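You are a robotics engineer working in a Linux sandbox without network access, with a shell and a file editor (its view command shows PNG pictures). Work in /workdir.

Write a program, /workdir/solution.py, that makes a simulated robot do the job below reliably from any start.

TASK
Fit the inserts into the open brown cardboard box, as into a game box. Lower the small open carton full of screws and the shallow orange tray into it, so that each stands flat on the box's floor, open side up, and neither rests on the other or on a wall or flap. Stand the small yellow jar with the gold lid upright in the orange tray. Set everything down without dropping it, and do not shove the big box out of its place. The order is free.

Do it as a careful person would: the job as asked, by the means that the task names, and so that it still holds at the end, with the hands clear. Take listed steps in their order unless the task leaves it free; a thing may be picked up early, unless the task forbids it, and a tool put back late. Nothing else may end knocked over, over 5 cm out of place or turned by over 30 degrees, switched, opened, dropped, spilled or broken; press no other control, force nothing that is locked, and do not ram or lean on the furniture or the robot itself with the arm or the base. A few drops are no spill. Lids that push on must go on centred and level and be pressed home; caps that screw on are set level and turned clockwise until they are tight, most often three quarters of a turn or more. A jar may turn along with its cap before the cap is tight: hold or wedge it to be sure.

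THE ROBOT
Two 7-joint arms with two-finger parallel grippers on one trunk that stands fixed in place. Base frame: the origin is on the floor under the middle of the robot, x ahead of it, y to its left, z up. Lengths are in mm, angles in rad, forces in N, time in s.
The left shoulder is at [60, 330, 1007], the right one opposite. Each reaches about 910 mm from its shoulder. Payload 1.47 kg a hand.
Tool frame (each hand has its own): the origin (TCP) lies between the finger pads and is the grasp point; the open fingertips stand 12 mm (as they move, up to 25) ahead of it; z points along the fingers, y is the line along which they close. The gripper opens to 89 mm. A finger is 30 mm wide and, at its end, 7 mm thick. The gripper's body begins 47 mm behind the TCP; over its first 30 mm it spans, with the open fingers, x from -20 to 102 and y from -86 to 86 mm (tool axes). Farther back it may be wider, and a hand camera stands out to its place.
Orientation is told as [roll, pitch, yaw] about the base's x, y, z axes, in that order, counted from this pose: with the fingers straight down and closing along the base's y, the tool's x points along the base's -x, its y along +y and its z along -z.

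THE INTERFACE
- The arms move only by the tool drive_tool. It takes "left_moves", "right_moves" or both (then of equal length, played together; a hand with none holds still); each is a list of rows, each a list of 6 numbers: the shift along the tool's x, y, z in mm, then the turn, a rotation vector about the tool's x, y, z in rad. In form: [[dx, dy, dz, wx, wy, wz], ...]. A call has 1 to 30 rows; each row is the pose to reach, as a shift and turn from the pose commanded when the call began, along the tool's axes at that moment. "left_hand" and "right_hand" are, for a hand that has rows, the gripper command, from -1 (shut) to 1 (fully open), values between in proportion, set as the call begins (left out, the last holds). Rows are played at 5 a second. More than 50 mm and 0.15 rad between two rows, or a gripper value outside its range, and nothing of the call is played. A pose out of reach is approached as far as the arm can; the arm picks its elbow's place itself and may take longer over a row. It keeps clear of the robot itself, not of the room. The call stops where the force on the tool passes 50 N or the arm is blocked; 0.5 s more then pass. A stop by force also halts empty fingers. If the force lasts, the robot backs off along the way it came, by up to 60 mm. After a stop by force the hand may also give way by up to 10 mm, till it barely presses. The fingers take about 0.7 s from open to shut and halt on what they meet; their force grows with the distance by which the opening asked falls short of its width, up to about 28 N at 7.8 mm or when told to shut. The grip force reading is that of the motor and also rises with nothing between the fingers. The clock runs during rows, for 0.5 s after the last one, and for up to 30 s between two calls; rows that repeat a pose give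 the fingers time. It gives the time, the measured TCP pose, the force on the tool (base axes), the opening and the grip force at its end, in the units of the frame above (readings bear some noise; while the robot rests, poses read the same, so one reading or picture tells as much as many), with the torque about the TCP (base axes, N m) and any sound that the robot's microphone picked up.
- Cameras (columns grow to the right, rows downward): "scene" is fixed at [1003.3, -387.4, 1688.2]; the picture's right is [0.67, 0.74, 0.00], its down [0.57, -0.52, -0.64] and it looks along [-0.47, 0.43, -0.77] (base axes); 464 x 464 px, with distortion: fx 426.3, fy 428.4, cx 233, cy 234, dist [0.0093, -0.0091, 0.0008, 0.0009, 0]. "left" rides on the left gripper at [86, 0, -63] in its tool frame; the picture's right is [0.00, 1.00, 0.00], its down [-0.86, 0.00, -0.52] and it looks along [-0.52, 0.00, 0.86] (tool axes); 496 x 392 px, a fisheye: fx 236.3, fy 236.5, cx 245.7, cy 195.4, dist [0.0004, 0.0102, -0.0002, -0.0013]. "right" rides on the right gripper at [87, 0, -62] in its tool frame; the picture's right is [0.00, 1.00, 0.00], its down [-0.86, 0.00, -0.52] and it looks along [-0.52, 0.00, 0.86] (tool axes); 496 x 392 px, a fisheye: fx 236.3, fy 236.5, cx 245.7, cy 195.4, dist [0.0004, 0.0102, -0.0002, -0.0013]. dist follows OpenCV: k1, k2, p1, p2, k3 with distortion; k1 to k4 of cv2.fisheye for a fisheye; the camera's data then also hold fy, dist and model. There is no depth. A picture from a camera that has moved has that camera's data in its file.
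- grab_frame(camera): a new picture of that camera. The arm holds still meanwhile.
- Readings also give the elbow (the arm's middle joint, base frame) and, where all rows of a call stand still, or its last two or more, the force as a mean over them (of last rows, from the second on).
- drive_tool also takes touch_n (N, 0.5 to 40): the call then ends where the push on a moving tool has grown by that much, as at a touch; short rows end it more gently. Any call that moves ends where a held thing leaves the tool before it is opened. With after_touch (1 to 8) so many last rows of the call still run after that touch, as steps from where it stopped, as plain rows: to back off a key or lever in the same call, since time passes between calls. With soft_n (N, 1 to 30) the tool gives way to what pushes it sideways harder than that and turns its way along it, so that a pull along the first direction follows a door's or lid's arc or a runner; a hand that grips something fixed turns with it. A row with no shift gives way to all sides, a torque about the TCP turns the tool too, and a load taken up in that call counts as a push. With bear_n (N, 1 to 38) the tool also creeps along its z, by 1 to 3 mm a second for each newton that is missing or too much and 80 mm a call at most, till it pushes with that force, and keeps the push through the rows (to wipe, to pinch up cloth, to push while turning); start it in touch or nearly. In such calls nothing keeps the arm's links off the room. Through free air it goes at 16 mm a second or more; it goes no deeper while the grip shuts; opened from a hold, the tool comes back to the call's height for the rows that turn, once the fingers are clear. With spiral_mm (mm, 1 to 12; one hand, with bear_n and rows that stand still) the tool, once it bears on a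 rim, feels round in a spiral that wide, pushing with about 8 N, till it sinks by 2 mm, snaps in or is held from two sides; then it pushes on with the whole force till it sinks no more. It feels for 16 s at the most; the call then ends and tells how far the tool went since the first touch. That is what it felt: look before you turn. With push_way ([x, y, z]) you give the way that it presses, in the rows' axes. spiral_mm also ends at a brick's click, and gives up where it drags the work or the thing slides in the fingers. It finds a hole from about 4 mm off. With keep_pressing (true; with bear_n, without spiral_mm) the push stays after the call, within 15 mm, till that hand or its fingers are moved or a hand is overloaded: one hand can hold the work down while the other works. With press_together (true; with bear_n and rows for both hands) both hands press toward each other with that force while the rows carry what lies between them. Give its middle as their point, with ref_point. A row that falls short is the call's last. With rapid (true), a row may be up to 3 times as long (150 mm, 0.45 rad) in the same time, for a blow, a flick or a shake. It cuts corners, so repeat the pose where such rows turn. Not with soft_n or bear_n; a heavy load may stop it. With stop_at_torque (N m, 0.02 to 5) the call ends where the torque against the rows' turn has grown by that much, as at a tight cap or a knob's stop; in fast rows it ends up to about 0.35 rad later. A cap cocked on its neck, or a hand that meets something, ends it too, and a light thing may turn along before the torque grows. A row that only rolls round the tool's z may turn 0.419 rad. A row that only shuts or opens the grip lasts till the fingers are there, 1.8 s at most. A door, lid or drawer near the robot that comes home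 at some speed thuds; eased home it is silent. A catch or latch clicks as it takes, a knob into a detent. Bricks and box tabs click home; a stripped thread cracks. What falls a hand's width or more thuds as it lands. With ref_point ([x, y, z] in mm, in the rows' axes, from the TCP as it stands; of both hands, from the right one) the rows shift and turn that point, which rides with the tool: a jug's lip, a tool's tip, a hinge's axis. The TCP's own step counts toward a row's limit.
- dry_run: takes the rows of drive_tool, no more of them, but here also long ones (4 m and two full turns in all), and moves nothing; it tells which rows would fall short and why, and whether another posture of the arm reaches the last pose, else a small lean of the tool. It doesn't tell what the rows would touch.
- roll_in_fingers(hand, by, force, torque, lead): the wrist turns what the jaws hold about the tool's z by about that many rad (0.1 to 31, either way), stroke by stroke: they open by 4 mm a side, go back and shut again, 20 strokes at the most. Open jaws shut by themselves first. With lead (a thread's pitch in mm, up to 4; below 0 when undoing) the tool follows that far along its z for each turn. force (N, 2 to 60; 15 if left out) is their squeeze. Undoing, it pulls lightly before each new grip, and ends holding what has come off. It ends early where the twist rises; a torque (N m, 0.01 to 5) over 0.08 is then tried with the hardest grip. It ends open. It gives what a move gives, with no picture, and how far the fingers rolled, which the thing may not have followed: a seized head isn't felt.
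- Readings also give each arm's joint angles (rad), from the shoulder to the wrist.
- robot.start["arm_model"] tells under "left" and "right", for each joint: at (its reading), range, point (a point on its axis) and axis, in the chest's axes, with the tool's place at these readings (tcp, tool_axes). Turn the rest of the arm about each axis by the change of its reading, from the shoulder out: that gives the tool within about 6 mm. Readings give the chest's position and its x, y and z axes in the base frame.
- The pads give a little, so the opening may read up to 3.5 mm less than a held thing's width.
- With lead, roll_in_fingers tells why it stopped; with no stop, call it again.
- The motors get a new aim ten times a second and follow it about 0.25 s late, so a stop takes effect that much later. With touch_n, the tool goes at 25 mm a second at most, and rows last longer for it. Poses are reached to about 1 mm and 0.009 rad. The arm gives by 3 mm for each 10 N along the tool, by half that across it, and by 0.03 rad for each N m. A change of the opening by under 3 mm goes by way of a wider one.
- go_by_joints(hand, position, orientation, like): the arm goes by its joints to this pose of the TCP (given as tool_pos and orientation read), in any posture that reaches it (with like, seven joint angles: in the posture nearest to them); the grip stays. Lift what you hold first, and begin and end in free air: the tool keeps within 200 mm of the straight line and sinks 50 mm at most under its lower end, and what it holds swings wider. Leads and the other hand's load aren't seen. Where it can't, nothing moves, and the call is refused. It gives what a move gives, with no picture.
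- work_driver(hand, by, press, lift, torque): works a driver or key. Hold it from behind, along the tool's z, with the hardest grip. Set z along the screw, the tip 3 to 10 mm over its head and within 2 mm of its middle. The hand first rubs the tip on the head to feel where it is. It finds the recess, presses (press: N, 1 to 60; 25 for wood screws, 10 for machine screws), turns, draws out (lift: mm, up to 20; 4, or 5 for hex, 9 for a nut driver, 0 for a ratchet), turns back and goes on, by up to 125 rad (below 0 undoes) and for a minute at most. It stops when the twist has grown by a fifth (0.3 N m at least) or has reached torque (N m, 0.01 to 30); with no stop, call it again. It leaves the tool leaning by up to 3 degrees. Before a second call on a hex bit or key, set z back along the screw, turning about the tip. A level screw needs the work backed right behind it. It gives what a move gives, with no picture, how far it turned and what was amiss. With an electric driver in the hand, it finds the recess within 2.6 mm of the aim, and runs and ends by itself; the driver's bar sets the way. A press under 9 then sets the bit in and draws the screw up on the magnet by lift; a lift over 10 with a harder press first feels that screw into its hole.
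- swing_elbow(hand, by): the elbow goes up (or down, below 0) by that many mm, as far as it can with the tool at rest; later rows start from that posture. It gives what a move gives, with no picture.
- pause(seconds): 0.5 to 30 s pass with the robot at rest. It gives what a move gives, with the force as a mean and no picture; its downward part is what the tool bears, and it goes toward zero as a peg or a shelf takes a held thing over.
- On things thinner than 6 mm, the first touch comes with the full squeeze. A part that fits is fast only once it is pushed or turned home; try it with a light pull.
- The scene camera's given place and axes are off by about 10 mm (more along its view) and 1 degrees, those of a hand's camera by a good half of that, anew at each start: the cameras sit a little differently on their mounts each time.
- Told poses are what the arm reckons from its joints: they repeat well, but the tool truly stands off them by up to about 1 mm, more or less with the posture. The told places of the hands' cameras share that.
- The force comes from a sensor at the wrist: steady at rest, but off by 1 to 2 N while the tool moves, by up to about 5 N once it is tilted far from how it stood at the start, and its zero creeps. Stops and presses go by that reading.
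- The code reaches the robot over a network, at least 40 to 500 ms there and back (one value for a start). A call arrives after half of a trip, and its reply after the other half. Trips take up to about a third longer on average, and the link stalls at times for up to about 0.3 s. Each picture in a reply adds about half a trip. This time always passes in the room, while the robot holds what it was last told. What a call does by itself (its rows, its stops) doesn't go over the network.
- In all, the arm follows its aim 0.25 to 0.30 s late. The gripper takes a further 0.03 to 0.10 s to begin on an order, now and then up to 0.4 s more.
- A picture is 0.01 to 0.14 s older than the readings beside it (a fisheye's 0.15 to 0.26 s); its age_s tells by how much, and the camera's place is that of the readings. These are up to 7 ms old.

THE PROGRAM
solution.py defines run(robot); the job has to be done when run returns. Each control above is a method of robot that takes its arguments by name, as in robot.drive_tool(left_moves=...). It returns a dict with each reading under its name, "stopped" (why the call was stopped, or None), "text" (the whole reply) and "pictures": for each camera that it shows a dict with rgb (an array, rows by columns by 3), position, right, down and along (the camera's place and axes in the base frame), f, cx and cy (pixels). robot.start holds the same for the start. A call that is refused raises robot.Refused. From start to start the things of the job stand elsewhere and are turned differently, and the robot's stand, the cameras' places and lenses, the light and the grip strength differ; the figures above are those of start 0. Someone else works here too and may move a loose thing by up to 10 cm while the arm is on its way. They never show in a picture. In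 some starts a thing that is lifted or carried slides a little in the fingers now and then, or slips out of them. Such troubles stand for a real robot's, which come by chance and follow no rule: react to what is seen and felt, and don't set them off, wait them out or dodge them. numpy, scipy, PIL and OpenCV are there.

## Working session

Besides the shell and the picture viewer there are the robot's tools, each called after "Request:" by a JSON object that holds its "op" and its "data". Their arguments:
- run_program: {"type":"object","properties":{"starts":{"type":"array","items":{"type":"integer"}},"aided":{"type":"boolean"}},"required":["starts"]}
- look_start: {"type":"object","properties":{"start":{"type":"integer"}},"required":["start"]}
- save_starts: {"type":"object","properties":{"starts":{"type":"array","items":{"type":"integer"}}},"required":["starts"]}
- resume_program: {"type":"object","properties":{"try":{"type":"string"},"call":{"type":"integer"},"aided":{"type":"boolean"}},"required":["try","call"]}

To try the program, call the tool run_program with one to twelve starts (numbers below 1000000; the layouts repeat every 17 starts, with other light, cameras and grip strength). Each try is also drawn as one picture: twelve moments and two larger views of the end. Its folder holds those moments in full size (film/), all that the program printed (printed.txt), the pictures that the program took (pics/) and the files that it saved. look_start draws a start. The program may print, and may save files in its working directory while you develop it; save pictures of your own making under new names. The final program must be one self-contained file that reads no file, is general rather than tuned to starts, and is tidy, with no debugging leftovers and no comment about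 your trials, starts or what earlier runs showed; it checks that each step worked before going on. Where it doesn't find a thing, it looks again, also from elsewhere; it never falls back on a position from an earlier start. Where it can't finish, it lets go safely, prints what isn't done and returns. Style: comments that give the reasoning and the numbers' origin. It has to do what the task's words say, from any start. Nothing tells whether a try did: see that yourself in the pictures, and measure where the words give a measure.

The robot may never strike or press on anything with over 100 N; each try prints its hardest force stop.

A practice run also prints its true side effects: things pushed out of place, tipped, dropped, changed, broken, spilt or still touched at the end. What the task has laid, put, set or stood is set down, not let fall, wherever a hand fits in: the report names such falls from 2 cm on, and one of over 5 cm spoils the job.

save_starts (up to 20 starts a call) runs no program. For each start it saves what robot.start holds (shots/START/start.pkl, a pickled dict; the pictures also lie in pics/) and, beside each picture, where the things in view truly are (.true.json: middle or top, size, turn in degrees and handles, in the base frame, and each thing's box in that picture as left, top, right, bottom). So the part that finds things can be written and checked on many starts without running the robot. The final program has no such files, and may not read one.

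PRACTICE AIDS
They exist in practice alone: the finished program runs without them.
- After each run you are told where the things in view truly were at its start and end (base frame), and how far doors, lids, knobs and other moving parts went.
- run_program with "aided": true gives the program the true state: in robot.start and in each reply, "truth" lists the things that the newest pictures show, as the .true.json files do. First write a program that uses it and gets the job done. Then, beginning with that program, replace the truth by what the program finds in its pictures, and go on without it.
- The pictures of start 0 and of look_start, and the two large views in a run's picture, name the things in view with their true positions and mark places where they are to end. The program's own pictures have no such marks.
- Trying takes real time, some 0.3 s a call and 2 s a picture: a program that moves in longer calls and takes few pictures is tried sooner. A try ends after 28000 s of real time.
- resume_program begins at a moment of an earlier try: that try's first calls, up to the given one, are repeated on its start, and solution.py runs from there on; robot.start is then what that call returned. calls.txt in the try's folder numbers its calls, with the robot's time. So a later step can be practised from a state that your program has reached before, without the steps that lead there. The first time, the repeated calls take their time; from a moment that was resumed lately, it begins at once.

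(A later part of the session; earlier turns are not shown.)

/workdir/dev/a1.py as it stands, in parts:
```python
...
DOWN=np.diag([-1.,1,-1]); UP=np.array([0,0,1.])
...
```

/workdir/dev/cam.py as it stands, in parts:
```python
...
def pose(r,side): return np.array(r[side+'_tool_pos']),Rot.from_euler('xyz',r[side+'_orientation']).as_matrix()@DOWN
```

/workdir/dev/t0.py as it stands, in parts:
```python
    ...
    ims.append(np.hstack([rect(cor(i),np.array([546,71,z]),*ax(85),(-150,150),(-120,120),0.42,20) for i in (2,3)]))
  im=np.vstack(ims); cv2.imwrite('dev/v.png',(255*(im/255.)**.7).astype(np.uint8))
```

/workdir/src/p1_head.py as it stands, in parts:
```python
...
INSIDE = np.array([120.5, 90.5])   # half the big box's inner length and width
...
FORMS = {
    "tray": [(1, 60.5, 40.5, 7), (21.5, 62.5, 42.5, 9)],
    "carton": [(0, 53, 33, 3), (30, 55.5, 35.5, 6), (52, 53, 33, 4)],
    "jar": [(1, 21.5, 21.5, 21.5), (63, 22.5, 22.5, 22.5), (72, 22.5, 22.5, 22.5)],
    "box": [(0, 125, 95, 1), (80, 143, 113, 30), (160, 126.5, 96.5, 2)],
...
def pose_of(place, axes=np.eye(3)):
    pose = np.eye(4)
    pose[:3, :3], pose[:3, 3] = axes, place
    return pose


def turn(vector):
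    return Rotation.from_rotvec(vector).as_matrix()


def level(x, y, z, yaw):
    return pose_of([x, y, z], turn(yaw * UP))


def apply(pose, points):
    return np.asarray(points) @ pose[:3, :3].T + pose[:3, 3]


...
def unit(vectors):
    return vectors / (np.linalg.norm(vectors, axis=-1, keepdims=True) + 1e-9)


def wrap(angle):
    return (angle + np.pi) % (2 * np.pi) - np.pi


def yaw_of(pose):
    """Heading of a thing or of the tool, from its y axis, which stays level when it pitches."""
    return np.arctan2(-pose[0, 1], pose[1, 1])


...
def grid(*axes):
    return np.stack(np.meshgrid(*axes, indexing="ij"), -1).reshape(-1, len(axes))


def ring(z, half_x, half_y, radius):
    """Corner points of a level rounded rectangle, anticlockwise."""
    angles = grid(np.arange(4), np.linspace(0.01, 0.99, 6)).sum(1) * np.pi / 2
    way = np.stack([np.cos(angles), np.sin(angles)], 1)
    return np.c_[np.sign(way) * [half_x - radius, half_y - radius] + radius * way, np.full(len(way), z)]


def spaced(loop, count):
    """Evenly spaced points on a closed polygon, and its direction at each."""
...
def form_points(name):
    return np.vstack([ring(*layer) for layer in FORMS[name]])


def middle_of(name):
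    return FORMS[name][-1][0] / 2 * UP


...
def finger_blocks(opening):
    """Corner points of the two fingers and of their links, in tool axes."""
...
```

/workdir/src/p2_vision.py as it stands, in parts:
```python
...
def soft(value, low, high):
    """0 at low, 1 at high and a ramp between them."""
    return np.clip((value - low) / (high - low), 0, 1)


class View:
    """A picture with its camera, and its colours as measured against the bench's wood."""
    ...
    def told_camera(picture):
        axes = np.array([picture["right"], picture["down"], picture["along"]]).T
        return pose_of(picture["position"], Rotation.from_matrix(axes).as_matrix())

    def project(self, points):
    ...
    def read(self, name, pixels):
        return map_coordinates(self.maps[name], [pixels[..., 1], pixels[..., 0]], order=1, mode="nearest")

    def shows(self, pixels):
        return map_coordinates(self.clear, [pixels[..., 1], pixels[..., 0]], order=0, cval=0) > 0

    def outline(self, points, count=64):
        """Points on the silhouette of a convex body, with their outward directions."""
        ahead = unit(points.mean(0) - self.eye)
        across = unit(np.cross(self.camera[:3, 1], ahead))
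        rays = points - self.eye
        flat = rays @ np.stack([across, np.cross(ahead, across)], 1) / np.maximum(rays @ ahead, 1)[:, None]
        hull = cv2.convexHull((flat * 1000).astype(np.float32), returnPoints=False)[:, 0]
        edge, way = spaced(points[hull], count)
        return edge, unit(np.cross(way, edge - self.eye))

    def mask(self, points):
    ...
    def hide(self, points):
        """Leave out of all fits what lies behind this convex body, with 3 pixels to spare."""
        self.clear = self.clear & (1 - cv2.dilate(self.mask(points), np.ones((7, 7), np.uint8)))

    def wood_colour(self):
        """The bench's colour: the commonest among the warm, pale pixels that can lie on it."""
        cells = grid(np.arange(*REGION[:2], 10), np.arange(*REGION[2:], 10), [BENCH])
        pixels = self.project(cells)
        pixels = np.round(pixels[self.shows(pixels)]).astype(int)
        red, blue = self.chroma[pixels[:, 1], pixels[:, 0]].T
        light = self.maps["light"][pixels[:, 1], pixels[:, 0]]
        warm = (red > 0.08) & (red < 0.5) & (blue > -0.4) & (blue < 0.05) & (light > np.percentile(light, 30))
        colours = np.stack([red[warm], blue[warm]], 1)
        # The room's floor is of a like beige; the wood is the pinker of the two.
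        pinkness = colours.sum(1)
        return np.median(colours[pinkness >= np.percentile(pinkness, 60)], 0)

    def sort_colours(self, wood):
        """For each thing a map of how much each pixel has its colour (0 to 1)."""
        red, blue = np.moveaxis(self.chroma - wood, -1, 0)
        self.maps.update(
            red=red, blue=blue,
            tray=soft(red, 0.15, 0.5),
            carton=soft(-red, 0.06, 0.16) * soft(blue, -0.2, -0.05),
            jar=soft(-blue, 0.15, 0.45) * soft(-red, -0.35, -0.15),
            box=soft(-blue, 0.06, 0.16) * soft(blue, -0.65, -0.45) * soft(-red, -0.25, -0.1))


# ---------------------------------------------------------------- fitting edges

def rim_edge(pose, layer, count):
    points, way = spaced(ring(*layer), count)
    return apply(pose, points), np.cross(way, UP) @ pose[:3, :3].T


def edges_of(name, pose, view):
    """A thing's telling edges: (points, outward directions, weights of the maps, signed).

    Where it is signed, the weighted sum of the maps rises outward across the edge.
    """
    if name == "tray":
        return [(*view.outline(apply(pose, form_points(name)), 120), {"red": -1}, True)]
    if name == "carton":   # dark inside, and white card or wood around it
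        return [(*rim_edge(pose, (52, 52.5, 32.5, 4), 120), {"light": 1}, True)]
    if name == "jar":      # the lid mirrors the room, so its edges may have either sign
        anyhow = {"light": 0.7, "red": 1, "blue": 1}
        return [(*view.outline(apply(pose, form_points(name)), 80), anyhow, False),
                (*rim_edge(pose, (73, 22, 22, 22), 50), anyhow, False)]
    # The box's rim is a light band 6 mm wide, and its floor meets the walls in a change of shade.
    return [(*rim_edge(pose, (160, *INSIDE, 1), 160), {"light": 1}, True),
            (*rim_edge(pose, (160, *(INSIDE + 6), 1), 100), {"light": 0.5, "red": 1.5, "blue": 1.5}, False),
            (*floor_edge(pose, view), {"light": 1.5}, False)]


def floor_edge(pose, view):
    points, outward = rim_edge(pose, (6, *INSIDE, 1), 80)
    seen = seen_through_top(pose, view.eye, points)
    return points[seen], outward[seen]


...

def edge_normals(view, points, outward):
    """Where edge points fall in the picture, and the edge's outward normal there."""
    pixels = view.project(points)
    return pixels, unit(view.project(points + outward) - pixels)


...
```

```bash
cd /workdir; python3 - <<'E'
s=open('src/p2_vision.py').read()
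s=s.replace('''"""Points on the silhouette of a convex body, with their outward directions."""''','''"""Points on a convex body's silhouette and its direction there, anticlockwise as seen."""''')
s=s.replace('''        hull = cv2.convexHull((flat * 1000).astype(np.float32), returnPoints=False)[:, 0]
        edge, way = spaced(points[hull], count)
        return edge, unit(np.cross(way, edge - self.eye))
''','''        hull = cv2.convexHull((flat * 1000).astype(np.float32), clockwise=True, returnPoints=False)
        return spaced(points[hull[:, 0]], count)
''')
s=s.replace("return apply(pose, points), np.cross(way, UP) @ pose[:3, :3].T","return apply(pose, points), way @ pose[:3, :3].T")
s=s.replace("(points, outward directions, weights","(points, anticlockwise directions, weights")
s=s.replace('''    points, outward = rim_edge(pose, (6, *INSIDE, 1), 80)''','''    points, way = rim_edge(pose, (6, *INSIDE, 1), 80)''').replace("return points[seen], outward[seen]","return points[seen], way[seen]")
s=s[:s.index('def edge_normals')]+'''def edge_normals(view, points, way):
    """Where edge points fall in the picture, and the edge's outward normal there."""
    pixels = view.project(points)
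    along = unit(view.project(points + way) - pixels)
    return pixels, np.stack([-along[..., 1], along[..., 0]], -1)


def contrast(view, pixels, normals, weights, signed):
    steps = [weight * (view.read(name, pixels + 1.25 * normals) - view.read(name, pixels - 1.25 * normals))
             for name, weight in weights.items()]
    return sum(steps) if signed else np.sqrt(sum(step ** 2 for step in steps))


def edge_score(view, edges, shifts):
    """How well the picture's edges follow the model's, for each shift of the model."""
    total = 0
    for points, way, weights, signed in edges:
        pixels = view.project(points + shifts[:, None])
        steps = contrast(view, pixels, edge_normals(view, points, way)[1], weights, signed)
        total = total + (np.tanh(steps / 0.3) * view.shows(pixels)).sum(1)
    return total


def find_edges(view, edges, reach):
    """For each model point in sight the picture's edge within reach pixels along its normal."""
    offsets = np.arange(-reach - 1, reach + 1.1, 0.25)
    found = []
    for points, way, weights, signed in edges:
        pixels, normals = edge_normals(view, points, way)
        line = pixels[:, None] + offsets[:, None] * normals[:, None]
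        steps = contrast(view, line, normals[:, None], weights, signed)
        liked = steps * np.exp(-0.5 * (offsets / (1.2 * reach)) ** 2)   # of like edges, the nearer
        best = liked.argmax(1)
        peak = steps[np.arange(len(best)), best]
        crest = np.clip(steps - 0.7 * peak[:, None], 0, None) * (np.abs(offsets - offsets[best, None]) < 1.6)
        offset = crest @ offsets / (crest.sum(1) + 1e-9)
        weight = soft(peak, 0.04, 0.2) * (np.abs(offsets[best]) <= reach)
        columns = (points, pixels + offset[:, None] * normals, normals, weight)
        found.append([column[view.shows(line).all(1)] for column in columns])
    return [np.concatenate(column) for column in zip(*found)]


def fit(view, edges_at, start, leeway, pivot=(0, 0, 0), reaches=(6, 4, 3, 2, 2)):
    """Move a model till its edges lie on the picture's: gives its pose and the share that agree.

    leeway is how far it may be expected to move along and about its own axes, turning about pivot.
    """
    leeway, pivot = np.array(leeway, float), np.array(pivot, float)

    def placed(move):
        axes = turn(move[3:] * leeway[3:])
        return start @ pose_of(move[:3] * leeway[:3] + pivot - axes @ pivot, axes)

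    move = np.zeros(6)
    for reach in reaches:
        points, seen, normals, weight = find_edges(view, edges_at(placed(move)), reach)
        if len(points) < 20:
            return start, 0.0
        own = apply(inv(placed(move)), points)

        def misses(move):
            return ((view.project(apply(placed(move), own)) - seen) * normals).sum(1)

        for _ in range(3):
            miss = misses(move)
            slopes = np.stack([(misses(move + 1e-3 * axis) - miss) / 1e-3 for axis in np.eye(6)], 1)
            trust = weight / (1 + (miss / (0.4 * reach)) ** 2)
            move = move - np.linalg.solve(slopes.T * trust @ slopes + np.eye(6), slopes.T * trust @ miss + move)
    return placed(move), float(np.mean((np.abs(misses(move)) < 1.3) & (weight > 0.2)))


# ---------------------------------------------------------------- the hand cameras' mounts

def finger_edges(pose):
    """The straight stretches of the open fingers' silhouette as the hand's camera sees them."""
    stretches = [((FM[0], FM[7] + 2.5, FM[1]), (FM[0], FM[7] + 6, FM[1]), 4),        # end of the finger
                 ((-11, FM[7], FM[2]), (11, FM[7], FM[2]), 8),               # end of the pad
                 ((FM[3], FM[7], -22), (FM[3], FM[7], 7), 10),            # far side of the pad
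                 ((FM[0], FM[7] + FM[4], 8), (FM[0], FM[7] + FM[4], -2), 6),         # near side of the finger
                 ((FM[6], FM[7] + FM[5], -4), (FM[6], FM[7] + FM[5], -22), 8)]       # near side of its thick part
    points = np.vstack([np.linspace(start, end, count) for start, end, count in stretches])
    way = np.vstack([np.tile(unit(np.subtract(start, end)), (count, 1)) for start, end, count in stretches])
    points, way = np.vstack([points, points * [1, -1, 1]]), np.vstack([way, way * [-1, 1, -1]])
    return [(apply(pose, points), way @ pose[:3, :3].T, {"grey": 2}, True)]


FM = [15.34, 11.48, 11.56, -14.14, 7.61, 13.95, 8.17, 44.5]


def true_mount(picture, told_mount):
    """The camera's true pose in tool axes, from where the open fingers appear; None if unclear.

    The told mount is off by some 6 mm and 0.01 rad, more than the room in the box allows.
    """
    view = View(picture, told_mount)
    shifts = grid(*[np.arange(-18, 18.1, 1.5)] * 3)
    (points, way, _, _), = finger_edges(np.eye(4))
    pixels, normals = view.project(points + shifts[:, None]), edge_normals(view, points, way)[1]
    darker = view.read("light", pixels + 3 * normals) - view.read("light", pixels - 3 * normals)
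    start = pose_of(shifts[np.clip(darker, -0.7, 0.7).mean(1).argmax()])
    seen, support = fit(view, finger_edges, start, [10, 10, 10, 0.012, 0.012, 0.012],
                        pivot=view.eye - start[:3, 3], reaches=(4, 3, 2, 2))
    return inv(seen) @ told_mount if support > 0.7 else None

'''
open('src/p2_vision.py','w').write(s)
E
cat > dev/data.py <<'E'
import pickle,glob,sys,os
for f in ('p1_head','p2_vision'): exec(open(f'/workdir/src/{f}.py').read())
np.set_printoptions(precision=2,suppress=True,linewidth=170)
NAMES={'box of wood screws':'carton','orange sponge dish':'tray','small wax jar':'jar'}
H={'carton':26,'tray':11,'jar':35}
def tool(r,side): return pose_of(r[side+'_tool_pos'],Rotation.from_euler('xyz',r[side+'_orientation']).as_matrix()@DOWN)
_a=np.arcsin(0.5175); NOM=pose_of([86.25,0,-62.8],np.array([[0,1,0],[-np.cos(_a),0,-np.sin(_a)],[-np.sin(_a),0,np.cos(_a)]]).T)
def truths(r):
    T={}
    for x in r['truth']:
        if x['name'] in NAMES and 'centre' in x and 'yaw' in x:
            n=NAMES[x['name']]; c=x['centre']; T[n]=level(c[0],c[1],c[2]-H[n],np.radians(x['yaw'])); T[n+'_tilt']=x['tilt']
        if x['name']=='open cardboard box' and 'box' not in T:
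            a=np.radians(x['yaw']); T['box']=level(*x['centre'][:2],850,a)@pose_of([-2.1,2.8,0])
        if x['name']=='carton': T['box']=level(*x['top'][:2],850,np.radians(x['yaw']))
    return T
def mkview(cam,st,r,mount,wood=None):
    pic=r['pictures'][cam]
    if cam=='scene': v=View(pic)
    else:
        t=View.told_camera(pic)@inv(NOM); v=View(pic,t@mount); v.tool=t
        for b in finger_blocks(st[cam+'_grip_width'])+[BODY]: v.hide(apply(t,b))
    if wood is not None: v.sort_colours(wood)
    return v
def load(run):
    L=pickle.load(open(run+'/log.pkl','rb')); M={};W={}
    for tag,cam,st,r in L:
        if tag=='fingers': M[cam]=true_mount(r['pictures'][cam],NOM)
        if tag in('survey','scene'): W[cam]=mkview(cam,st,r,M.get(cam)).wood_colour()
    return L,M,W
RUNS=sorted(glob.glob('/workdir/runs/00[45]_start*'))
def draw(v,edges,im=None,k=2,col=(0,255,0)):
    if im is None: im=cv2.resize(v.picture['rgb'][:,:,::-1],None,fx=k,fy=k,interpolation=cv2.INTER_CUBIC)
    for e in edges:
        for u in v.project(e[0]): cv2.circle(im,tuple(((u+.5)*k).astype(int)),1,col,-1)
    return im
E
cat > dev/t.py <<'E'
exec(open('dev/data.py').read())
for run in RUNS:
    L,M,W=load(run); print(run[-8:],{k:v for k,v in W.items()},[None if m is None else m[:3,3]-NOM[:3,3] for m in M.values()])
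    for tag,cam,st,r in L:
        n=tag.split()[0]
        if tag in('tray hover','carton hover','jar hover','tray done','carton done'):
            if 'done' in tag: n='box'
            v=mkview(cam,st,r,M[cam],W[cam]); T=truths(r)[n]
            p,s=fit(v,lambda p:edges_of(n,p,v),T,[10,10,10,0,0,.1],reaches=(8,6,4,3,2,2))
            print('   ',n,(v.tool[:3,:3].T@(p-T)[:3,3]).round(1),np.degrees(wrap(yaw_of(p)-yaw_of(T))).round(1),round(s,2),end='')
    print()
E
python3 dev/t.py
```

```text
4_start1 {'left': array([ 0.2 , -0.08], dtype=float32), 'right': array([ 0.22, -0.1 ], dtype=float32), 'scene': array([ 0.16, -0.06], dtype=float32)} [array([-1.33,  0.96,  8.66]), array([-4.83, -0.29, -5.4 ])]
    tray [ 0.9 -1.2  5.3] 0.1 1.0    box [ 0.6 -0.3  0.6] -0.1 0.79    carton [-2.4 -0.5  4. ] -0.5 0.83    box [ 1.3  0.1 -0.7] -0.3 0.84    jar [ 1.1 -0.2  1. ] 1.1 0.87
4_start3 {'left': array([ 0.22, -0.14], dtype=float32), 'right': array([ 0.23, -0.14], dtype=float32), 'scene': array([ 0.25, -0.16], dtype=float32)} [array([-2.23, -2.77, 10.26]), array([-3.42,  3.73,  6.92])]
    tray [1.2 0.1 3.7] 0.3 0.98    box [ 1.3 -0.1 -0.4] -0.2 0.87    carton [-3.1 -0.2  4.7] -0.3 0.66    box [ 0.4  0.2 -0.7] -0.2 0.76    jar [1.4 0.3 0.9] 5.1 0.88
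_start13 {'left': array([ 0.2 , -0.07], dtype=float32), 'right': array([ 0.16, -0.04], dtype=float32), 'scene': array([ 0.19, -0.05], dtype=float32)} [array([-9.29,  2.27,  9.14]), array([-1.41,  1.03,  9.49])]
    tray [ 1.5 -1.4  1.4] 0.1 0.86    box [ 2.1  0.6 -0.6] -0.0 0.8    carton [-2.2 -1.4  4.4] 0.0 0.83    box [ 0.6 -0.5  0.1] 0.2 0.83    jar [1.  0.8 1. ] -0.7 0.89
_start15 {'left': array([ 0.25, -0.17], dtype=float32), 'right': array([ 0.22, -0.14], dtype=float32), 'scene': array([ 0.23, -0.17], dtype=float32)} [array([-3.68, -1.9 , -0.83]), array([-0.55, -0.43,  0.3 ])]
    tray [ 2.5 -0.2  5.1] -0.1 0.96    box [1.2 1.2 1.3] 0.2 0.91    carton [-2.3 -0.9  4.5] -0.1 0.9    box [ 0.3 -0.8 -1.1] -0.1 0.88    jar [0.8 0.5 1.9] 1.1 0.88
5_start2 {'left': array([ 0.22, -0.14], dtype=float32), 'right': array([ 0.17, -0.07], dtype=float32), 'scene': array([ 0.19, -0.09], dtype=float32)} [array([-2.08,  5.06, -0.89]), array([ 0.4 , -3.34,  5.62])]
    tray [1.7 0.  4.4] 0.2 0.98    box [-0.4  0.7  1. ] 0.1 0.9    carton [-3.5 -0.1  3.9] 0.3 0.87    box [0.7 0.9 0.6] 0.1 0.66    jar [0.7 0.  1.7] -7.0 0.84
5_start4 {'left': array([ 0.17, -0.11], dtype=float32), 'right': array([ 0.18, -0.11], dtype=float32), 'scene': array([ 0.16, -0.09], dtype=float32)} [array([-4.63,  2.78,  3.09]), array([ 0.46,  0.49, -1.7 ])]
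    tray [ 1.5 -0.   3.8] 1.1 0.98    box [ 1.4  1.6 -0.7] 0.5 0.85    carton [-4.1  0.8  5.2] 0.4 0.84    box [ 1.2  0.3 -0.5] -0.1 0.86    jar [0.4 0.5 0.8] 0.3 0.87
5_start5 {'left': array([ 0.24, -0.12], dtype=float32), 'right': array([ 0.21, -0.09], dtype=float32), 'scene': array([ 0.2 , -0.07], dtype=float32)} [array([ 6.81, -1.57, -9.51]), array([-1.76,  5.32,  0.68])]
    tray [1.1 0.1 3.8] 0.4 0.96    box [ 0.9 -0.2 -1.8] 0.1 0.83    carton [-5.7  0.8  5.3] 0.2 0.79    box [ 0.1 -0.3 -1.1] 0.0 0.7    jar [ 0.4 -0.6  0.4] -1.9 0.86
5_start6 {'left': array([ 0.15, -0.08], dtype=float32), 'right': array([ 0.23, -0.15], dtype=float32), 'scene': array([ 0.19, -0.1 ], dtype=float32)} [array([ 6.93,  1.55, -0.78]), array([-8.4 ,  0.03, 10.18])]
    tray [ 0.7 -0.5  4.8] -0.1 0.98    box [1.4 0.9 1. ] 0.1 0.88    carton [-2.7 -0.6  3.7] -0.2 0.88    box [ 1.9  0.8 -1.4] 0.2 0.9    jar [ 0.8 -0.6  1.7] 0.6 0.87
5_start8 {'left': array([ 0.19, -0.11], dtype=float32), 'right': array([ 0.26, -0.16], dtype=float32), 'scene': array([ 0.24, -0.13], dtype=float32)} [array([-0.98, -3.84,  2.9 ]), array([-0.43, -5.63,  8.06])]
    tray [ 1.5 -1.8  3.8] -0.4 0.97    box [1.8 0.3 0.4] -0.6 0.83    carton [-4.   0.9  4.9] -0.4 0.89    box [-1.3  1.   1.2] -0.4 0.74    jar [1.4 0.1 0.9] 4.9 0.88
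5_start9 {'left': array([ 0.31, -0.21], dtype=float32), 'right': array([ 0.26, -0.15], dtype=float32), 'scene': array([ 0.26, -0.16], dtype=float32)} [array([-1.52, -2.57,  6.56]), array([-9.84,  1.65,  3.42])]
    tray [2.2 0.2 4.9] 0.3 0.97    box [2.  1.1 0.3] 0.2 0.87    carton [-2.2 -0.2  3.2] 0.7 0.84    box [ 0.  -0.1 -0.6] 0.1 0.86    jar [1.2 1.2 2.2] 6.1 0.89
```

```bash
cd /workdir; cat > dev/t.py <<'E'
exec(open('dev/data.py').read())
ims=[]
for run in (RUNS[3],RUNS[4]):
    L,M,W=load(run); row=[]
    for tag,cam,st,r in L:
        n=tag.split()[0]
        if tag in('tray hover','carton hover','carton lifted','jar hover'):
            v=mkview(cam,st,r,M[cam],W[cam]); T=truths(r)[n]
            E=edges_of(n,T,v)+([v.outline(apply(T,form_points(n)),80)] if n=='carton' else [])
            U=v.project(np.vstack([e[0] for e in E])); c=(U.min(0)+U.max(0))/2; k=370/(np.ptp(U,axis=0).max()+16)
            A=np.array([[k,0,185-k*c[0]],[0,k,185-k*c[1]]]); im=cv2.warpAffine(v.picture['rgb'][:,:,::-1],A,(370,370),flags=cv2.INTER_CUBIC)
            for u in U: im[tuple(np.round(A@[*u,1]).astype(int)[::-1].clip(0,369))]=(0,255,0)
            row.append(im)
    ims.append(np.hstack(row))
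cv2.imwrite('dev/v.png',np.vstack(ims))
E
python3 dev/t.py
```

```text
(no output)
```

View /workdir/dev/v.png

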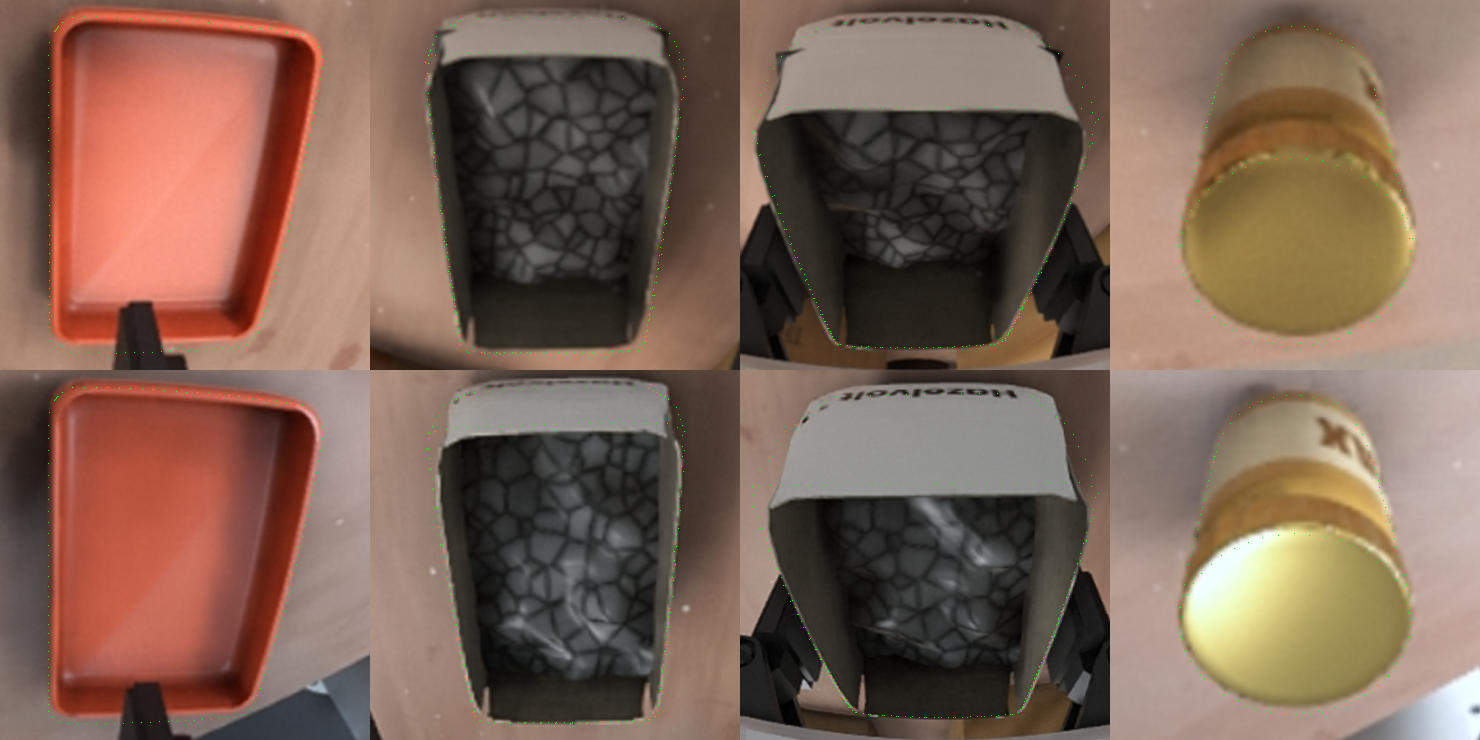

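```bash
cd /workdir; cat > dev/shape.py <<'E'
exec(open('dev/data.py').read())
from scipy.optimize import least_squares
from scipy.spatial import cKDTree
OBS=[]
for run in RUNS:
    L,M,W=load(run)
    for tag,cam,st,r in L:
        n=tag.split()[0]
        if tag in('tray hover','tray look','tray lifted','carton hover','carton look','carton lifted','jar hover','jar look','jar lifted','tray done','carton done','jar done'):
            if 'done' in tag: n='box'
            v=mkview(cam,st,r,M[cam],W[cam]); T=truths(r).get(n)
            if T is None: continue
            p,s=fit(v,lambda p:edges_of(n,p,v),T,[10,10,10,0,0,.1],reaches=(8,6,4,3,2,2))
            if s<.6: continue
            for k,e in enumerate(edges_of(n,p,v)):
                pts,seen,nr,w=find_edges(v,[e],3); OBS.append((v,M[cam],n,k,T,seen[w>.5][::2]))
def curve(n,k,T,v,x):
    if n=='tray': return v.outline(apply(T,np.vstack([ring(1,x[0],x[1],7),ring(21.5,x[2],x[3],x[4])])),300)
    if n=='carton': return rim_edge(T,(x[5],x[6],x[7],x[8]),300)
    if n=='jar':
        if k==0: return v.outline(apply(T,np.vstack([ring(1,x[9],x[9],x[9]),ring(63,x[10],x[10],x[10]),ring(x[11],x[10],x[10],x[10])])),200)
        return rim_edge(T,(x[12],x[13],x[13],x[13]),200)
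    return rim_edge(T,[(160,120.5+x[14],90.5+x[14],1),(160,120.5+x[15],90.5+x[15],1),(6,120.5,90.5,1)][k],300)
x0=np.array([60.5,40.5,62.5,42.5,9, 52,52.5,32.5,4, 21.5,22.5,72,73,22, 0,6, 0,0,0,0,0,0.])
SG=np.array([2,2,2,2,3, 2,3,3,3, 1,1,1,1,1, 1,1, 3,3,3,.01,.01,.01])
def res(x,split=False):
    out=[]
    B=pose_of(x[16:19],turn(x[19:22]))
    for v,m,n,k,T,seen in OBS:
        if len(seen)==0: continue
        v.camera=v.tool@B@m; v.eye=v.camera[:3,3]
        px,nr=edge_normals(v,*curve(n,k,T,v,x)); i=cKDTree(px).query(seen)[1]
        out.append((n,k,((seen-px[i])*nr[i]).sum(1)))
    if split: return out
    return np.concatenate([o[2] for o in out]+[(x-x0)/SG*3])
r=least_squares(res,x0,loss='cauchy',f_scale=1.5,x_scale=SG,diff_step=None,max_nfev=12,jac=lambda x:np.stack([(res(x+SG*.05*e)-res(x-SG*.05*e))/(SG*.1@e) for e in np.eye(len(x))],1))
print(r.x[:16],r.x[16:19],np.degrees(r.x[19:]))
o=res(r.x,True)
for key in sorted({a[:2] for a in o}): z=np.concatenate([a[2] for a in o if a[:2]==key]); print(key,np.median(z).round(2),np.median(abs(z)).round(2))
E
time python3 dev/shape.py
```

```text
[62.02 41.18 59.56 41.77  7.03 54.16 50.6  31.07  9.29 21.13 21.68 72.86 72.48 22.18  0.91  6.42] [-0.1   0.45 -1.16] [ 0.11 -0.2   0.18]
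('box', 0) 0.13 0.77
('box', 1) 0.04 0.89
('box', 2) -0.12 0.8
('carton', 0) -0.15 0.99
('jar', 0) -0.08 0.84
('jar', 1) -0.02 0.75
('tray', 0) -0.09 1.06
real	1m0.724s
user	0m59.976s
sys	0m1.912s
```

```bash
cd /workdir; python3 - <<'E'
s=open('src/p2_vision.py').read()
a=s.index('    stretches = [');b=s.index('    points = np.vstack([np.linspace')
s=s[:a]+'''    stretches = [((15.3, 47, 10.5), (15.3, 50.5, 10.5), 4),       # end of the finger
                 ((-11, 44.5, 10.6), (11, 44.5, 10.6), 8),        # end of the pad
                 ((-14.1, 44.5, -23), (-14.1, 44.5, 6), 10),      # far side of the pad
                 ((15.3, 52.1, 7), (15.3, 52.1, -3), 6),          # near side of the finger
                 ((8.2, 58.4, -5), (8.2, 58.4, -23), 8)]          # near side of its thick part
'''+s[b:]
s=s.replace("FM = [15.34, 11.48, 11.56, -14.14, 7.61, 13.95, 8.17, 44.5]\n\n\n","")
open('src/p2_vision.py','w').write(s)
s=open('dev/shape.py').read()
s=s.replace("ring(1,x[0],x[1],7),ring(21.5,x[2],x[3],x[4])","ring(1,x[2]-x[0],x[3]-x[0],7),ring(x[1],x[2],x[3],x[4])").replace("x0=np.array([60.5,40.5,62.5,42.5,9, 52,52.5,32.5,4,","x0=np.array([1,20,61.5,41.5,8, 53,51,31.5,7,").replace("3,3,3,.01,.01,.01",".01,.01,.01,.00001,.00001,.00001")
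open('dev/shape.py','w').write(s)
E
python3 dev/shape.py
```

```text
[-2.25 20.82 59.55 40.78  2.27 54.45 50.07 30.89  8.87 21.17 21.78 72.82 72.54 22.11  0.77  6.25] [-0.6 -0.   0. ] [ 0. -0.  0.]
('box', 0) 0.09 0.73
('box', 1) 0.02 0.91
('box', 2) -0.17 0.85
('carton', 0) -0.09 1.02
('jar', 0) -0.07 0.78
('jar', 1) -0.04 0.68
('tray', 0) -0.01 0.93
```

```bash
cd /workdir; python3 - <<'E'
s=open('src/p1_head.py').read()
s=s.replace('[(1, 60.5, 40.5, 7), (21.5, 62.5, 42.5, 9)]','[(1, 61.5, 42.3, 7), (21, 59.7, 40.9, 5)]')
s=s.replace('[(0, 53, 33, 3), (30, 55.5, 35.5, 6), (52, 53, 33, 4)]','[(0, 53, 33, 3), (30, 55, 34, 6), (53, 51.5, 32, 6)]')
s=s.replace('[(1, 21.5, 21.5, 21.5), (63, 22.5, 22.5, 22.5), (72, 22.5, 22.5, 22.5)]','[(1, 21.2, 21.2, 21.2), (72.8, 21.9, 21.9, 21.9)]')
open('src/p1_head.py','w').write(s)
s=open('src/p2_vision.py').read()
s=s.replace("(52, 52.5, 32.5, 4)","(54, 50.3, 31, 8)").replace("(73, 22, 22, 22)","(72.5, 22, 22, 22)").replace("(160, *INSIDE, 1)","(160, *(INSIDE + 0.8), 1)").replace("INSIDE + 6)","INSIDE + 6.2)")
open('src/p2_vision.py','w').write(s)
E
cat > dev/t.py <<'E'
exec(open('dev/data.py').read())
ims=[]
for run,tags in ((RUNS[9],('survey','scene','jar done')),(RUNS[2],('survey','scene','carton done'))):
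    L,M,W=load(run); row=[];row2=[]
    for tag,cam,st,r in L:
        if tag in tags:
            v=mkview(cam,st,r,M.get(cam),W[cam]); m=v.maps
            im=np.stack([m['carton'],np.maximum(m['jar'],.5*m['box']),np.maximum(m['tray'],m['jar'])],-1)*255*v.clear[...,None]
            row.append(cv2.resize(im.astype(np.uint8),(372,294))); row2.append(cv2.resize(v.picture['rgb'][:,:,::-1],(372,294)))
    ims+=[np.hstack(row2),np.hstack(row)]
cv2.imwrite('dev/v.png',np.vstack(ims))
E
python3 dev/t.py
```

```text
(no output)
```

View /workdir/dev/v.png

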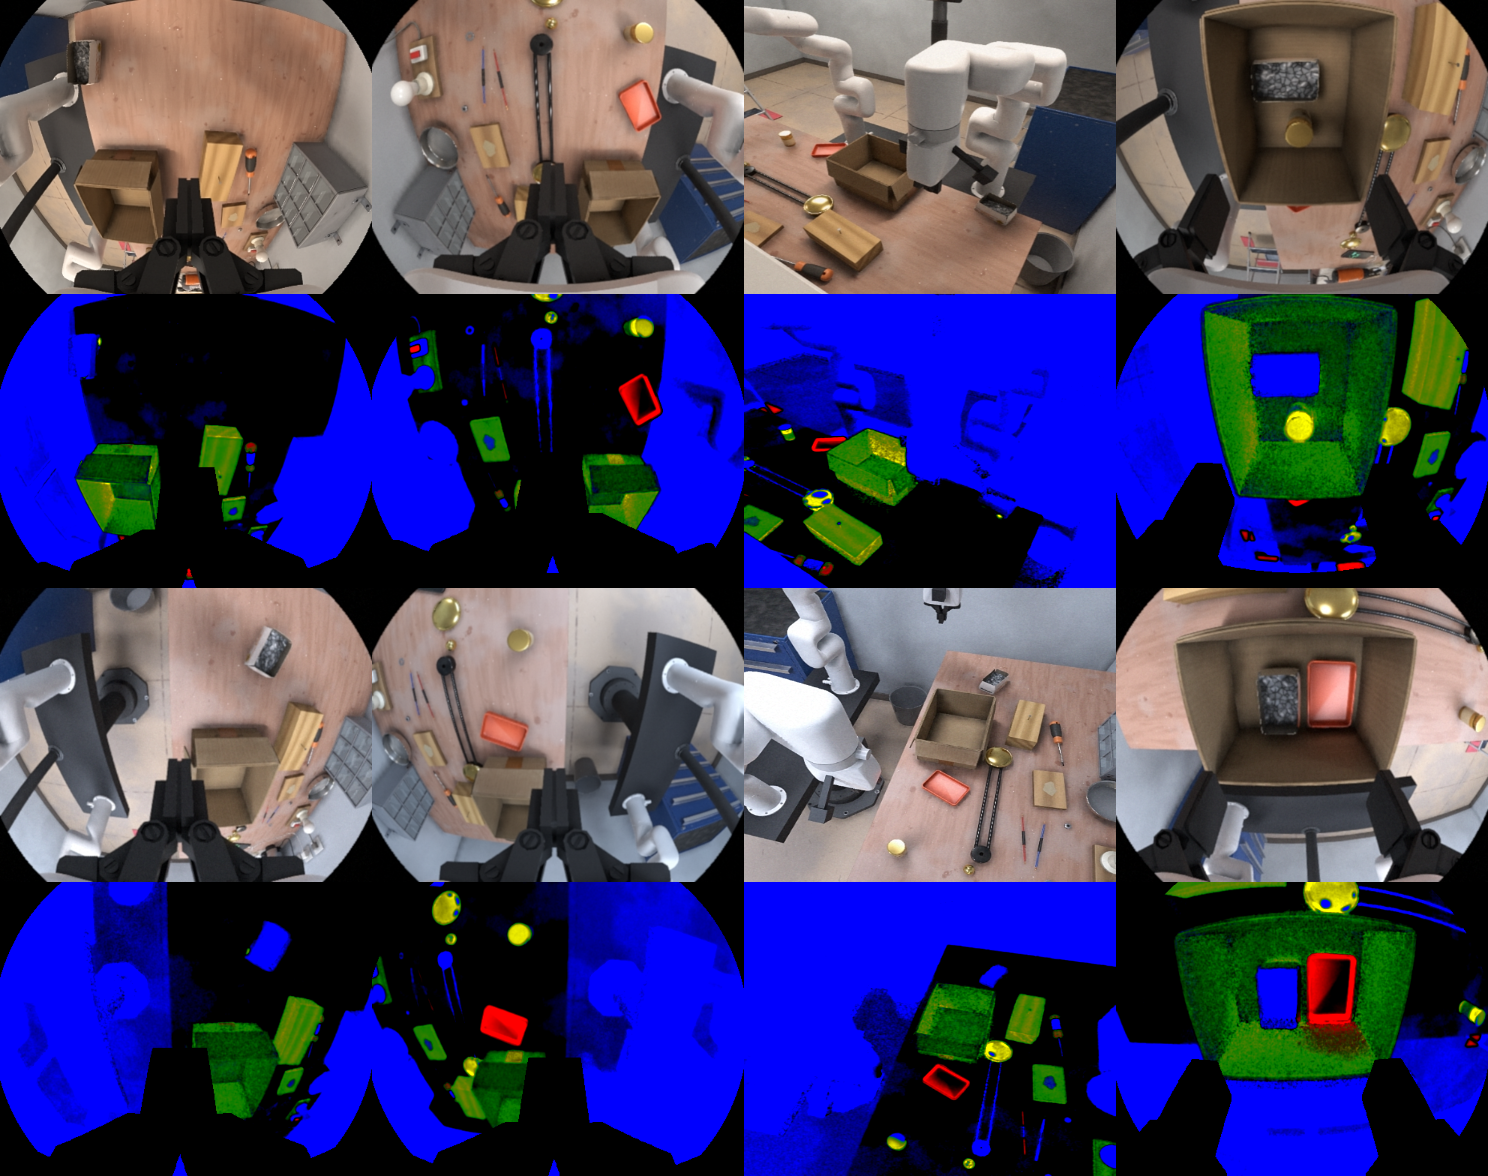

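```bash
cd /workdir; python3 - <<'E'
s=open('src/p2_vision.py').read()
a=s.index('        self.maps.update(');b=s.index('# ---------------------------------------------------------------- fitting edges')
s=s[:a]+'''        light = self.maps["light"]
        neutral = soft(-red, 0.06, 0.16) * soft(blue, -0.2, -0.05)
        # The heap of screws is speckled whichever way one reads it; a mere edge is so only across itself.
        across, down = np.gradient(light)
        xx, xy, yy = (cv2.GaussianBlur(part, (0, 0), 4) for part in (across ** 2, across * down, down ** 2))
        speckle = np.sqrt(np.maximum((xx + yy) / 2 - np.hypot((xx - yy) / 2, xy), 0))
        glare = soft(self.maps["grey"], 2.25, 2.45)   # the gold lid can mirror a lamp
        self.maps.update(
            red=red, blue=blue,
            tray=soft(red, 0.12, 0.4),
            carton=neutral * (0.5 + 0.5 * soft(speckle, 0.02, 0.045)),
            jar=np.maximum(soft(-blue, 0.15, 0.45) * soft(-red, -0.35, -0.15), 0.8 * glare),
            box=soft(-blue, 0.04, 0.14) * soft(blue, -0.65, -0.45) * soft(-red, -0.25, -0.1))


'''+s[b:]
s=s.replace('''# ---------------------------------------------------------------- the hand cameras' mounts''','''# ---------------------------------------------------------------- finding things

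def likely_places(view, name, base, near, radius):
    """Where a patch of the thing's colour and about its size shows, best first."""
    xs, ys = np.arange(*REGION[:2], 6.0), np.arange(*REGION[2:], 6.0)
    cells = grid(xs, ys, [base + middle_of(name)[2]]).reshape(len(xs), len(ys), 3)
    pixels = view.project(cells)
    shown = view.shows(pixels).astype(float)
    colour = view.read(name, pixels) * shown
    width = FORMS[name][0][2] / 6

    def mean_over(size):
        return cv2.GaussianBlur(colour, (0, 0), size) / np.maximum(cv2.GaussianBlur(shown, (0, 0), size), 0.5)

    patch = mean_over(0.7 * width) - 0.8 * mean_over(1.8 * width)
    if near is not None:
        patch[np.linalg.norm(cells[..., :2] - near[:2], axis=-1) > radius] = 0
    peaks = (patch == maximum_filter(patch, int(1.5 * width) + 2)) & (patch > 0.04)
    return cells[peaks][np.argsort(-patch[peaks])][:6, :2]


def colour_score(view, name, pose, shifts):
    """How much more of the thing's colour lies inside its silhouette than around it, for each shift."""
    edge, way = view.outline(apply(pose, form_points(name)), 40)
    outward, middle = unit(np.cross(edge - view.eye, way)), edge.mean(0)
    margin = 2 + FORMS[name][0][2] / 12
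    # The tray's floor may be all glare, so its walls count the more.
    core = 0.15 if name == "tray" else 0.6
    bands = [(edge - 0.7 * margin * outward, 1 - core), (middle + (edge - middle) * np.resize([[0.3], [0.65]], (40, 1)), core),
             (edge + margin * outward, -0.8)]
    score = 0
    for points, weight in bands:
        pixels = view.project(points + shifts[:, None])
        shown = view.shows(pixels)
        score = score + weight * (view.read(name, pixels) * shown).sum(1) / np.maximum(shown.sum(1), 26)
    return score


def best_shift(score, poses, span, step):
    """The best of these poses on a level grid around them."""
    offsets = np.arange(-span, span + step / 2, step)
    shifts = grid(offsets, offsets, [0])
    scores = np.array([score(pose, shifts) for pose in poses])
    which, where = np.unravel_index(scores.argmax(), scores.shape)
    return pose_of(shifts[where]) @ poses[which]


def settle(view, name, rough, span=10, swing=0.12):
    """From a standing thing's rough pose its exact one, and a score: 1 for a perfect match."""
    turns = [0] if name == "jar" else np.linspace(-swing, swing, 2 * int(swing / (0.02 if name == "box" else 0.04)) + 1)
    pose = best_shift(lambda pose, shifts: edge_score(view, edges_of(name, pose, view), shifts),
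                      [rough @ level(0, 0, 0, angle) for angle in turns], span, 2.0)
    # A little play in height and lean takes up what is left of the camera's own error.
    pose, support = fit(view, lambda pose: edges_of(name, pose, view), pose,
                        [10, 10, 0.3, 0, 0, 0 if name == "jar" else 0.1], reaches=(4, 3, 2, 2))
    pose = level(*pose[:2, 3], rough[2, 3], yaw_of(pose))
    return pose, support, colour_score(view, name, pose, np.zeros((1, 3)))[0]


def search(view, name, base=BENCH, near=None, radius=150):
    """The poses in which the thing may be standing in this view, with scores, best first."""
    found = []
    size = FORMS[name][0][2]
    for x, y in likely_places(view, name, base, near, radius):
        yaws = [0] if name == "jar" else np.arange(18) * np.pi / 18
        rough = best_shift(lambda pose, shifts: colour_score(view, name, pose, shifts),
                           [level(x, y, base, yaw) for yaw in yaws], 0.6 * size, 0.1 * size)
        if colour_score(view, name, rough, np.zeros((1, 3)))[0] > 0.12:
            found.append(settle(view, name, rough, *((20, 0.2) if name == "box" else (8, 0.16))))
    return sorted(found, key=lambda item: -item[1] * item[2])


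# ---------------------------------------------------------------- the hand cameras' mounts''')
open('src/p2_vision.py','w').write(s)
E
cat > dev/ev.py <<'E'
exec(open('dev/data.py').read())
import time,collections
from multiprocessing import Pool
cv2.setNumThreads(1)
def one(run):
    L,M,W=load(run); out=[]; last={}
    for i,(tag,cam,st,r) in enumerate(L):
        last.update(truths(r))
    last=truths(L[4][3]); 
    for i in (5,3,1,12,19): last={**truths(L[i][3]),**last}
    for i,(tag,cam,st,r) in enumerate(L):
        T=truths(r); jobs=[]
        if tag=='survey': jobs=[(n,850,None) for n in (('carton','box') if cam=='left' else ('tray','jar','box'))]; T=last
        elif tag=='scene': jobs=[(n,850,None) for n in FORMS]; T=last
        elif 'look' in tag or 'hover' in tag: n=tag.split()[0]; jobs=[(n,850,T[n][:3,3])]
        elif 'done' in tag: jobs=[('box',850,T['box'][:3,3])]+[(n,T[n][2,3],T[n][:3,3]) for n in('tray','carton','jar') if n in T and T[n][2,3]>853]
        if not jobs: continue
        v=mkview(cam,st,r,M.get(cam),W[cam])
        for n,base,near in jobs:
            if n not in T: continue
            t=time.time(); F=search(v,n,base,near); t=time.time()-t
            tol=40 if cam=='scene' else 15
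            good=[f for f in F if np.linalg.norm((f[0]-T[n])[:2,3])<tol]; bad=[f for f in F if np.linalg.norm((f[0]-T[n])[:2,3])>=tol]
            g=good[0] if good else None
            out.append(((n,tag if 'done' not in tag else 'done'),run[-7:],i,g and (np.linalg.norm((g[0]-T[n])[:2,3]),0 if n=='jar' else abs(np.degrees(wrap(2*(yaw_of(g[0])-yaw_of(T[n])))/2)),g[1],g[2]),bad[0][1:] if bad else (0,0),t))
    return out
with Pool(2) as p: O=sum(p.map(one,RUNS),[])
for key in sorted({o[0] for o in O}):
    Z=[o for o in O if o[0]==key]; G=np.array([o[3] for o in Z if o[3]]); B=np.array([o[4] for o in Z])
    print(key,len(G),'/',len(Z),'err med/max',np.median(G[:,0]).round(1),G[:,0].max().round(1),'yaw',G[:,1].max().round(1),'sup',G[:,2].min().round(2),'col',G[:,3].min().round(2),'prod',G[:,2:].prod(1).min().round(2),'| bad',B[B.prod(1).argmax()],'t',round(max(o[5] for o in Z),1),[(o[1][-3:],o[2]) for o in Z if not o[3] or o[3][2]*o[3][3]<o[4][0]*o[4][1]])
E
time OMP_NUM_THREADS=1 python3 dev/ev.py
```

```text
('box', 'done') 3 / 30 err med/max 1.7 8.9 yaw 0.2 sup 0.52 col 0.53 prod 0.27 | bad [0.58 0.5 ] t 2.2 [('rt1', 11), ('rt1', 18), ('rt3', 11), ('rt3', 18), ('rt3', 25), ('t13', 11), ('t13', 18), ('t13', 25), ('t15', 11), ('t15', 18), ('t15', 25), ('rt2', 11), ('rt2', 18), ('rt2', 25), ('rt4', 11), ('rt4', 18), ('rt4', 25), ('rt5', 18), ('rt5', 25), ('rt6', 11), ('rt6', 18), ('rt6', 25), ('rt8', 11), ('rt8', 18), ('rt8', 25), ('rt9', 18), ('rt9', 25)]
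('box', 'scene') 8 / 10 err med/max 16.1 30.9 yaw 1.1 sup 0.48 col 0.67 prod 0.32 | bad [0.23 0.48] t 3.9 [('rt3', 4), ('rt8', 4)]
('box', 'survey') 2 / 20 err med/max 5.0 7.1 yaw 0.5 sup 0.72 col 0.51 prod 0.41 | bad [0.64 0.58] t 2.8 [('rt1', 1), ('rt1', 3), ('rt3', 1), ('rt3', 3), ('t13', 1), ('t13', 3), ('t15', 3), ('rt2', 1), ('rt2', 3), ('rt4', 1), ('rt4', 3), ('rt5', 3), ('rt6', 1), ('rt6', 3), ('rt8', 1), ('rt8', 3), ('rt9', 1), ('rt9', 3)]
('carton', 'carton hover') 10 / 10 err med/max 1.2 1.7 yaw 0.6 sup 0.75 col 0.68 prod 0.51 | bad [0.55 0.14] t 0.5 []
('carton', 'carton look') 10 / 10 err med/max 1.3 2.9 yaw 1.0 sup 0.64 col 0.78 prod 0.56 | bad [0.35 0.27] t 0.4 []
('carton', 'done') 19 / 20 err med/max 12.4 14.6 yaw 3.4 sup 0.48 col 0.6 prod 0.31 | bad [0.6  0.83] t 0.3 [('rt5', 18)]
('carton', 'scene') 9 / 10 err med/max 18.1 27.3 yaw 6.7 sup 0.37 col 0.3 prod 0.11 | bad [0.52 0.51] t 0.7 [('t15', 4)]
('carton', 'survey') 10 / 10 err med/max 2.1 4.6 yaw 2.6 sup 0.61 col 0.49 prod 0.43 | bad [0.63 0.49] t 0.7 []
('jar', 'done') 10 / 10 err med/max 1.4 2.4 yaw 0.0 sup 0.69 col 0.65 prod 0.45 | bad [0.44 0.13] t 0.1 []
('jar', 'jar hover') 9 / 10 err med/max 1.3 10.9 yaw 0.0 sup 0.26 col 0.56 prod 0.15 | bad [0.32 0.35] t 0.1 [('rt3', 20)]
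('jar', 'jar look') 10 / 10 err med/max 1.2 1.7 yaw 0.0 sup 0.81 col 0.19 prod 0.18 | bad [0 0] t 0.1 []
('jar', 'scene') 9 / 10 err med/max 15.7 35.8 yaw 0.0 sup 0.35 col 0.33 prod 0.16 | bad [1.  0.3] t 0.2 [('rt1', 4), ('rt5', 4), ('rt6', 4)]
('jar', 'survey') 9 / 10 err med/max 1.6 2.3 yaw 0.0 sup 0.72 col 0.5 prod 0.44 | bad [0.49 0.62] t 0.2 [('rt3', 3)]
('tray', 'done') 21 / 24 err med/max 2.2 4.3 yaw 4.1 sup 0.66 col 0.67 prod 0.44 | bad [0.53 0.57] t 0.3 [('rt3', 25), ('t13', 25), ('rt8', 25)]
('tray', 'scene') 9 / 10 err med/max 12.2 38.3 yaw 2.5 sup 0.6 col 0.59 prod 0.35 | bad [0.54 0.39] t 0.3 [('rt3', 4)]
('tray', 'survey') 10 / 10 err med/max 1.7 3.4 yaw 0.7 sup 0.94 col 0.9 prod 0.85 | bad [0 0] t 0.2 []
('tray', 'tray hover') 10 / 10 err med/max 1.4 3.3 yaw 0.8 sup 0.84 col 0.92 prod 0.79 | bad [0.12 0.18] t 0.2 []
('tray', 'tray look') 10 / 10 err med/max 2.1 3.6 yaw 0.8 sup 0.92 col 0.92 prod 0.87 | bad [0 0] t 0.1 []
real	1m8.436s
user	1m55.468s
sys	0m1.494s
```

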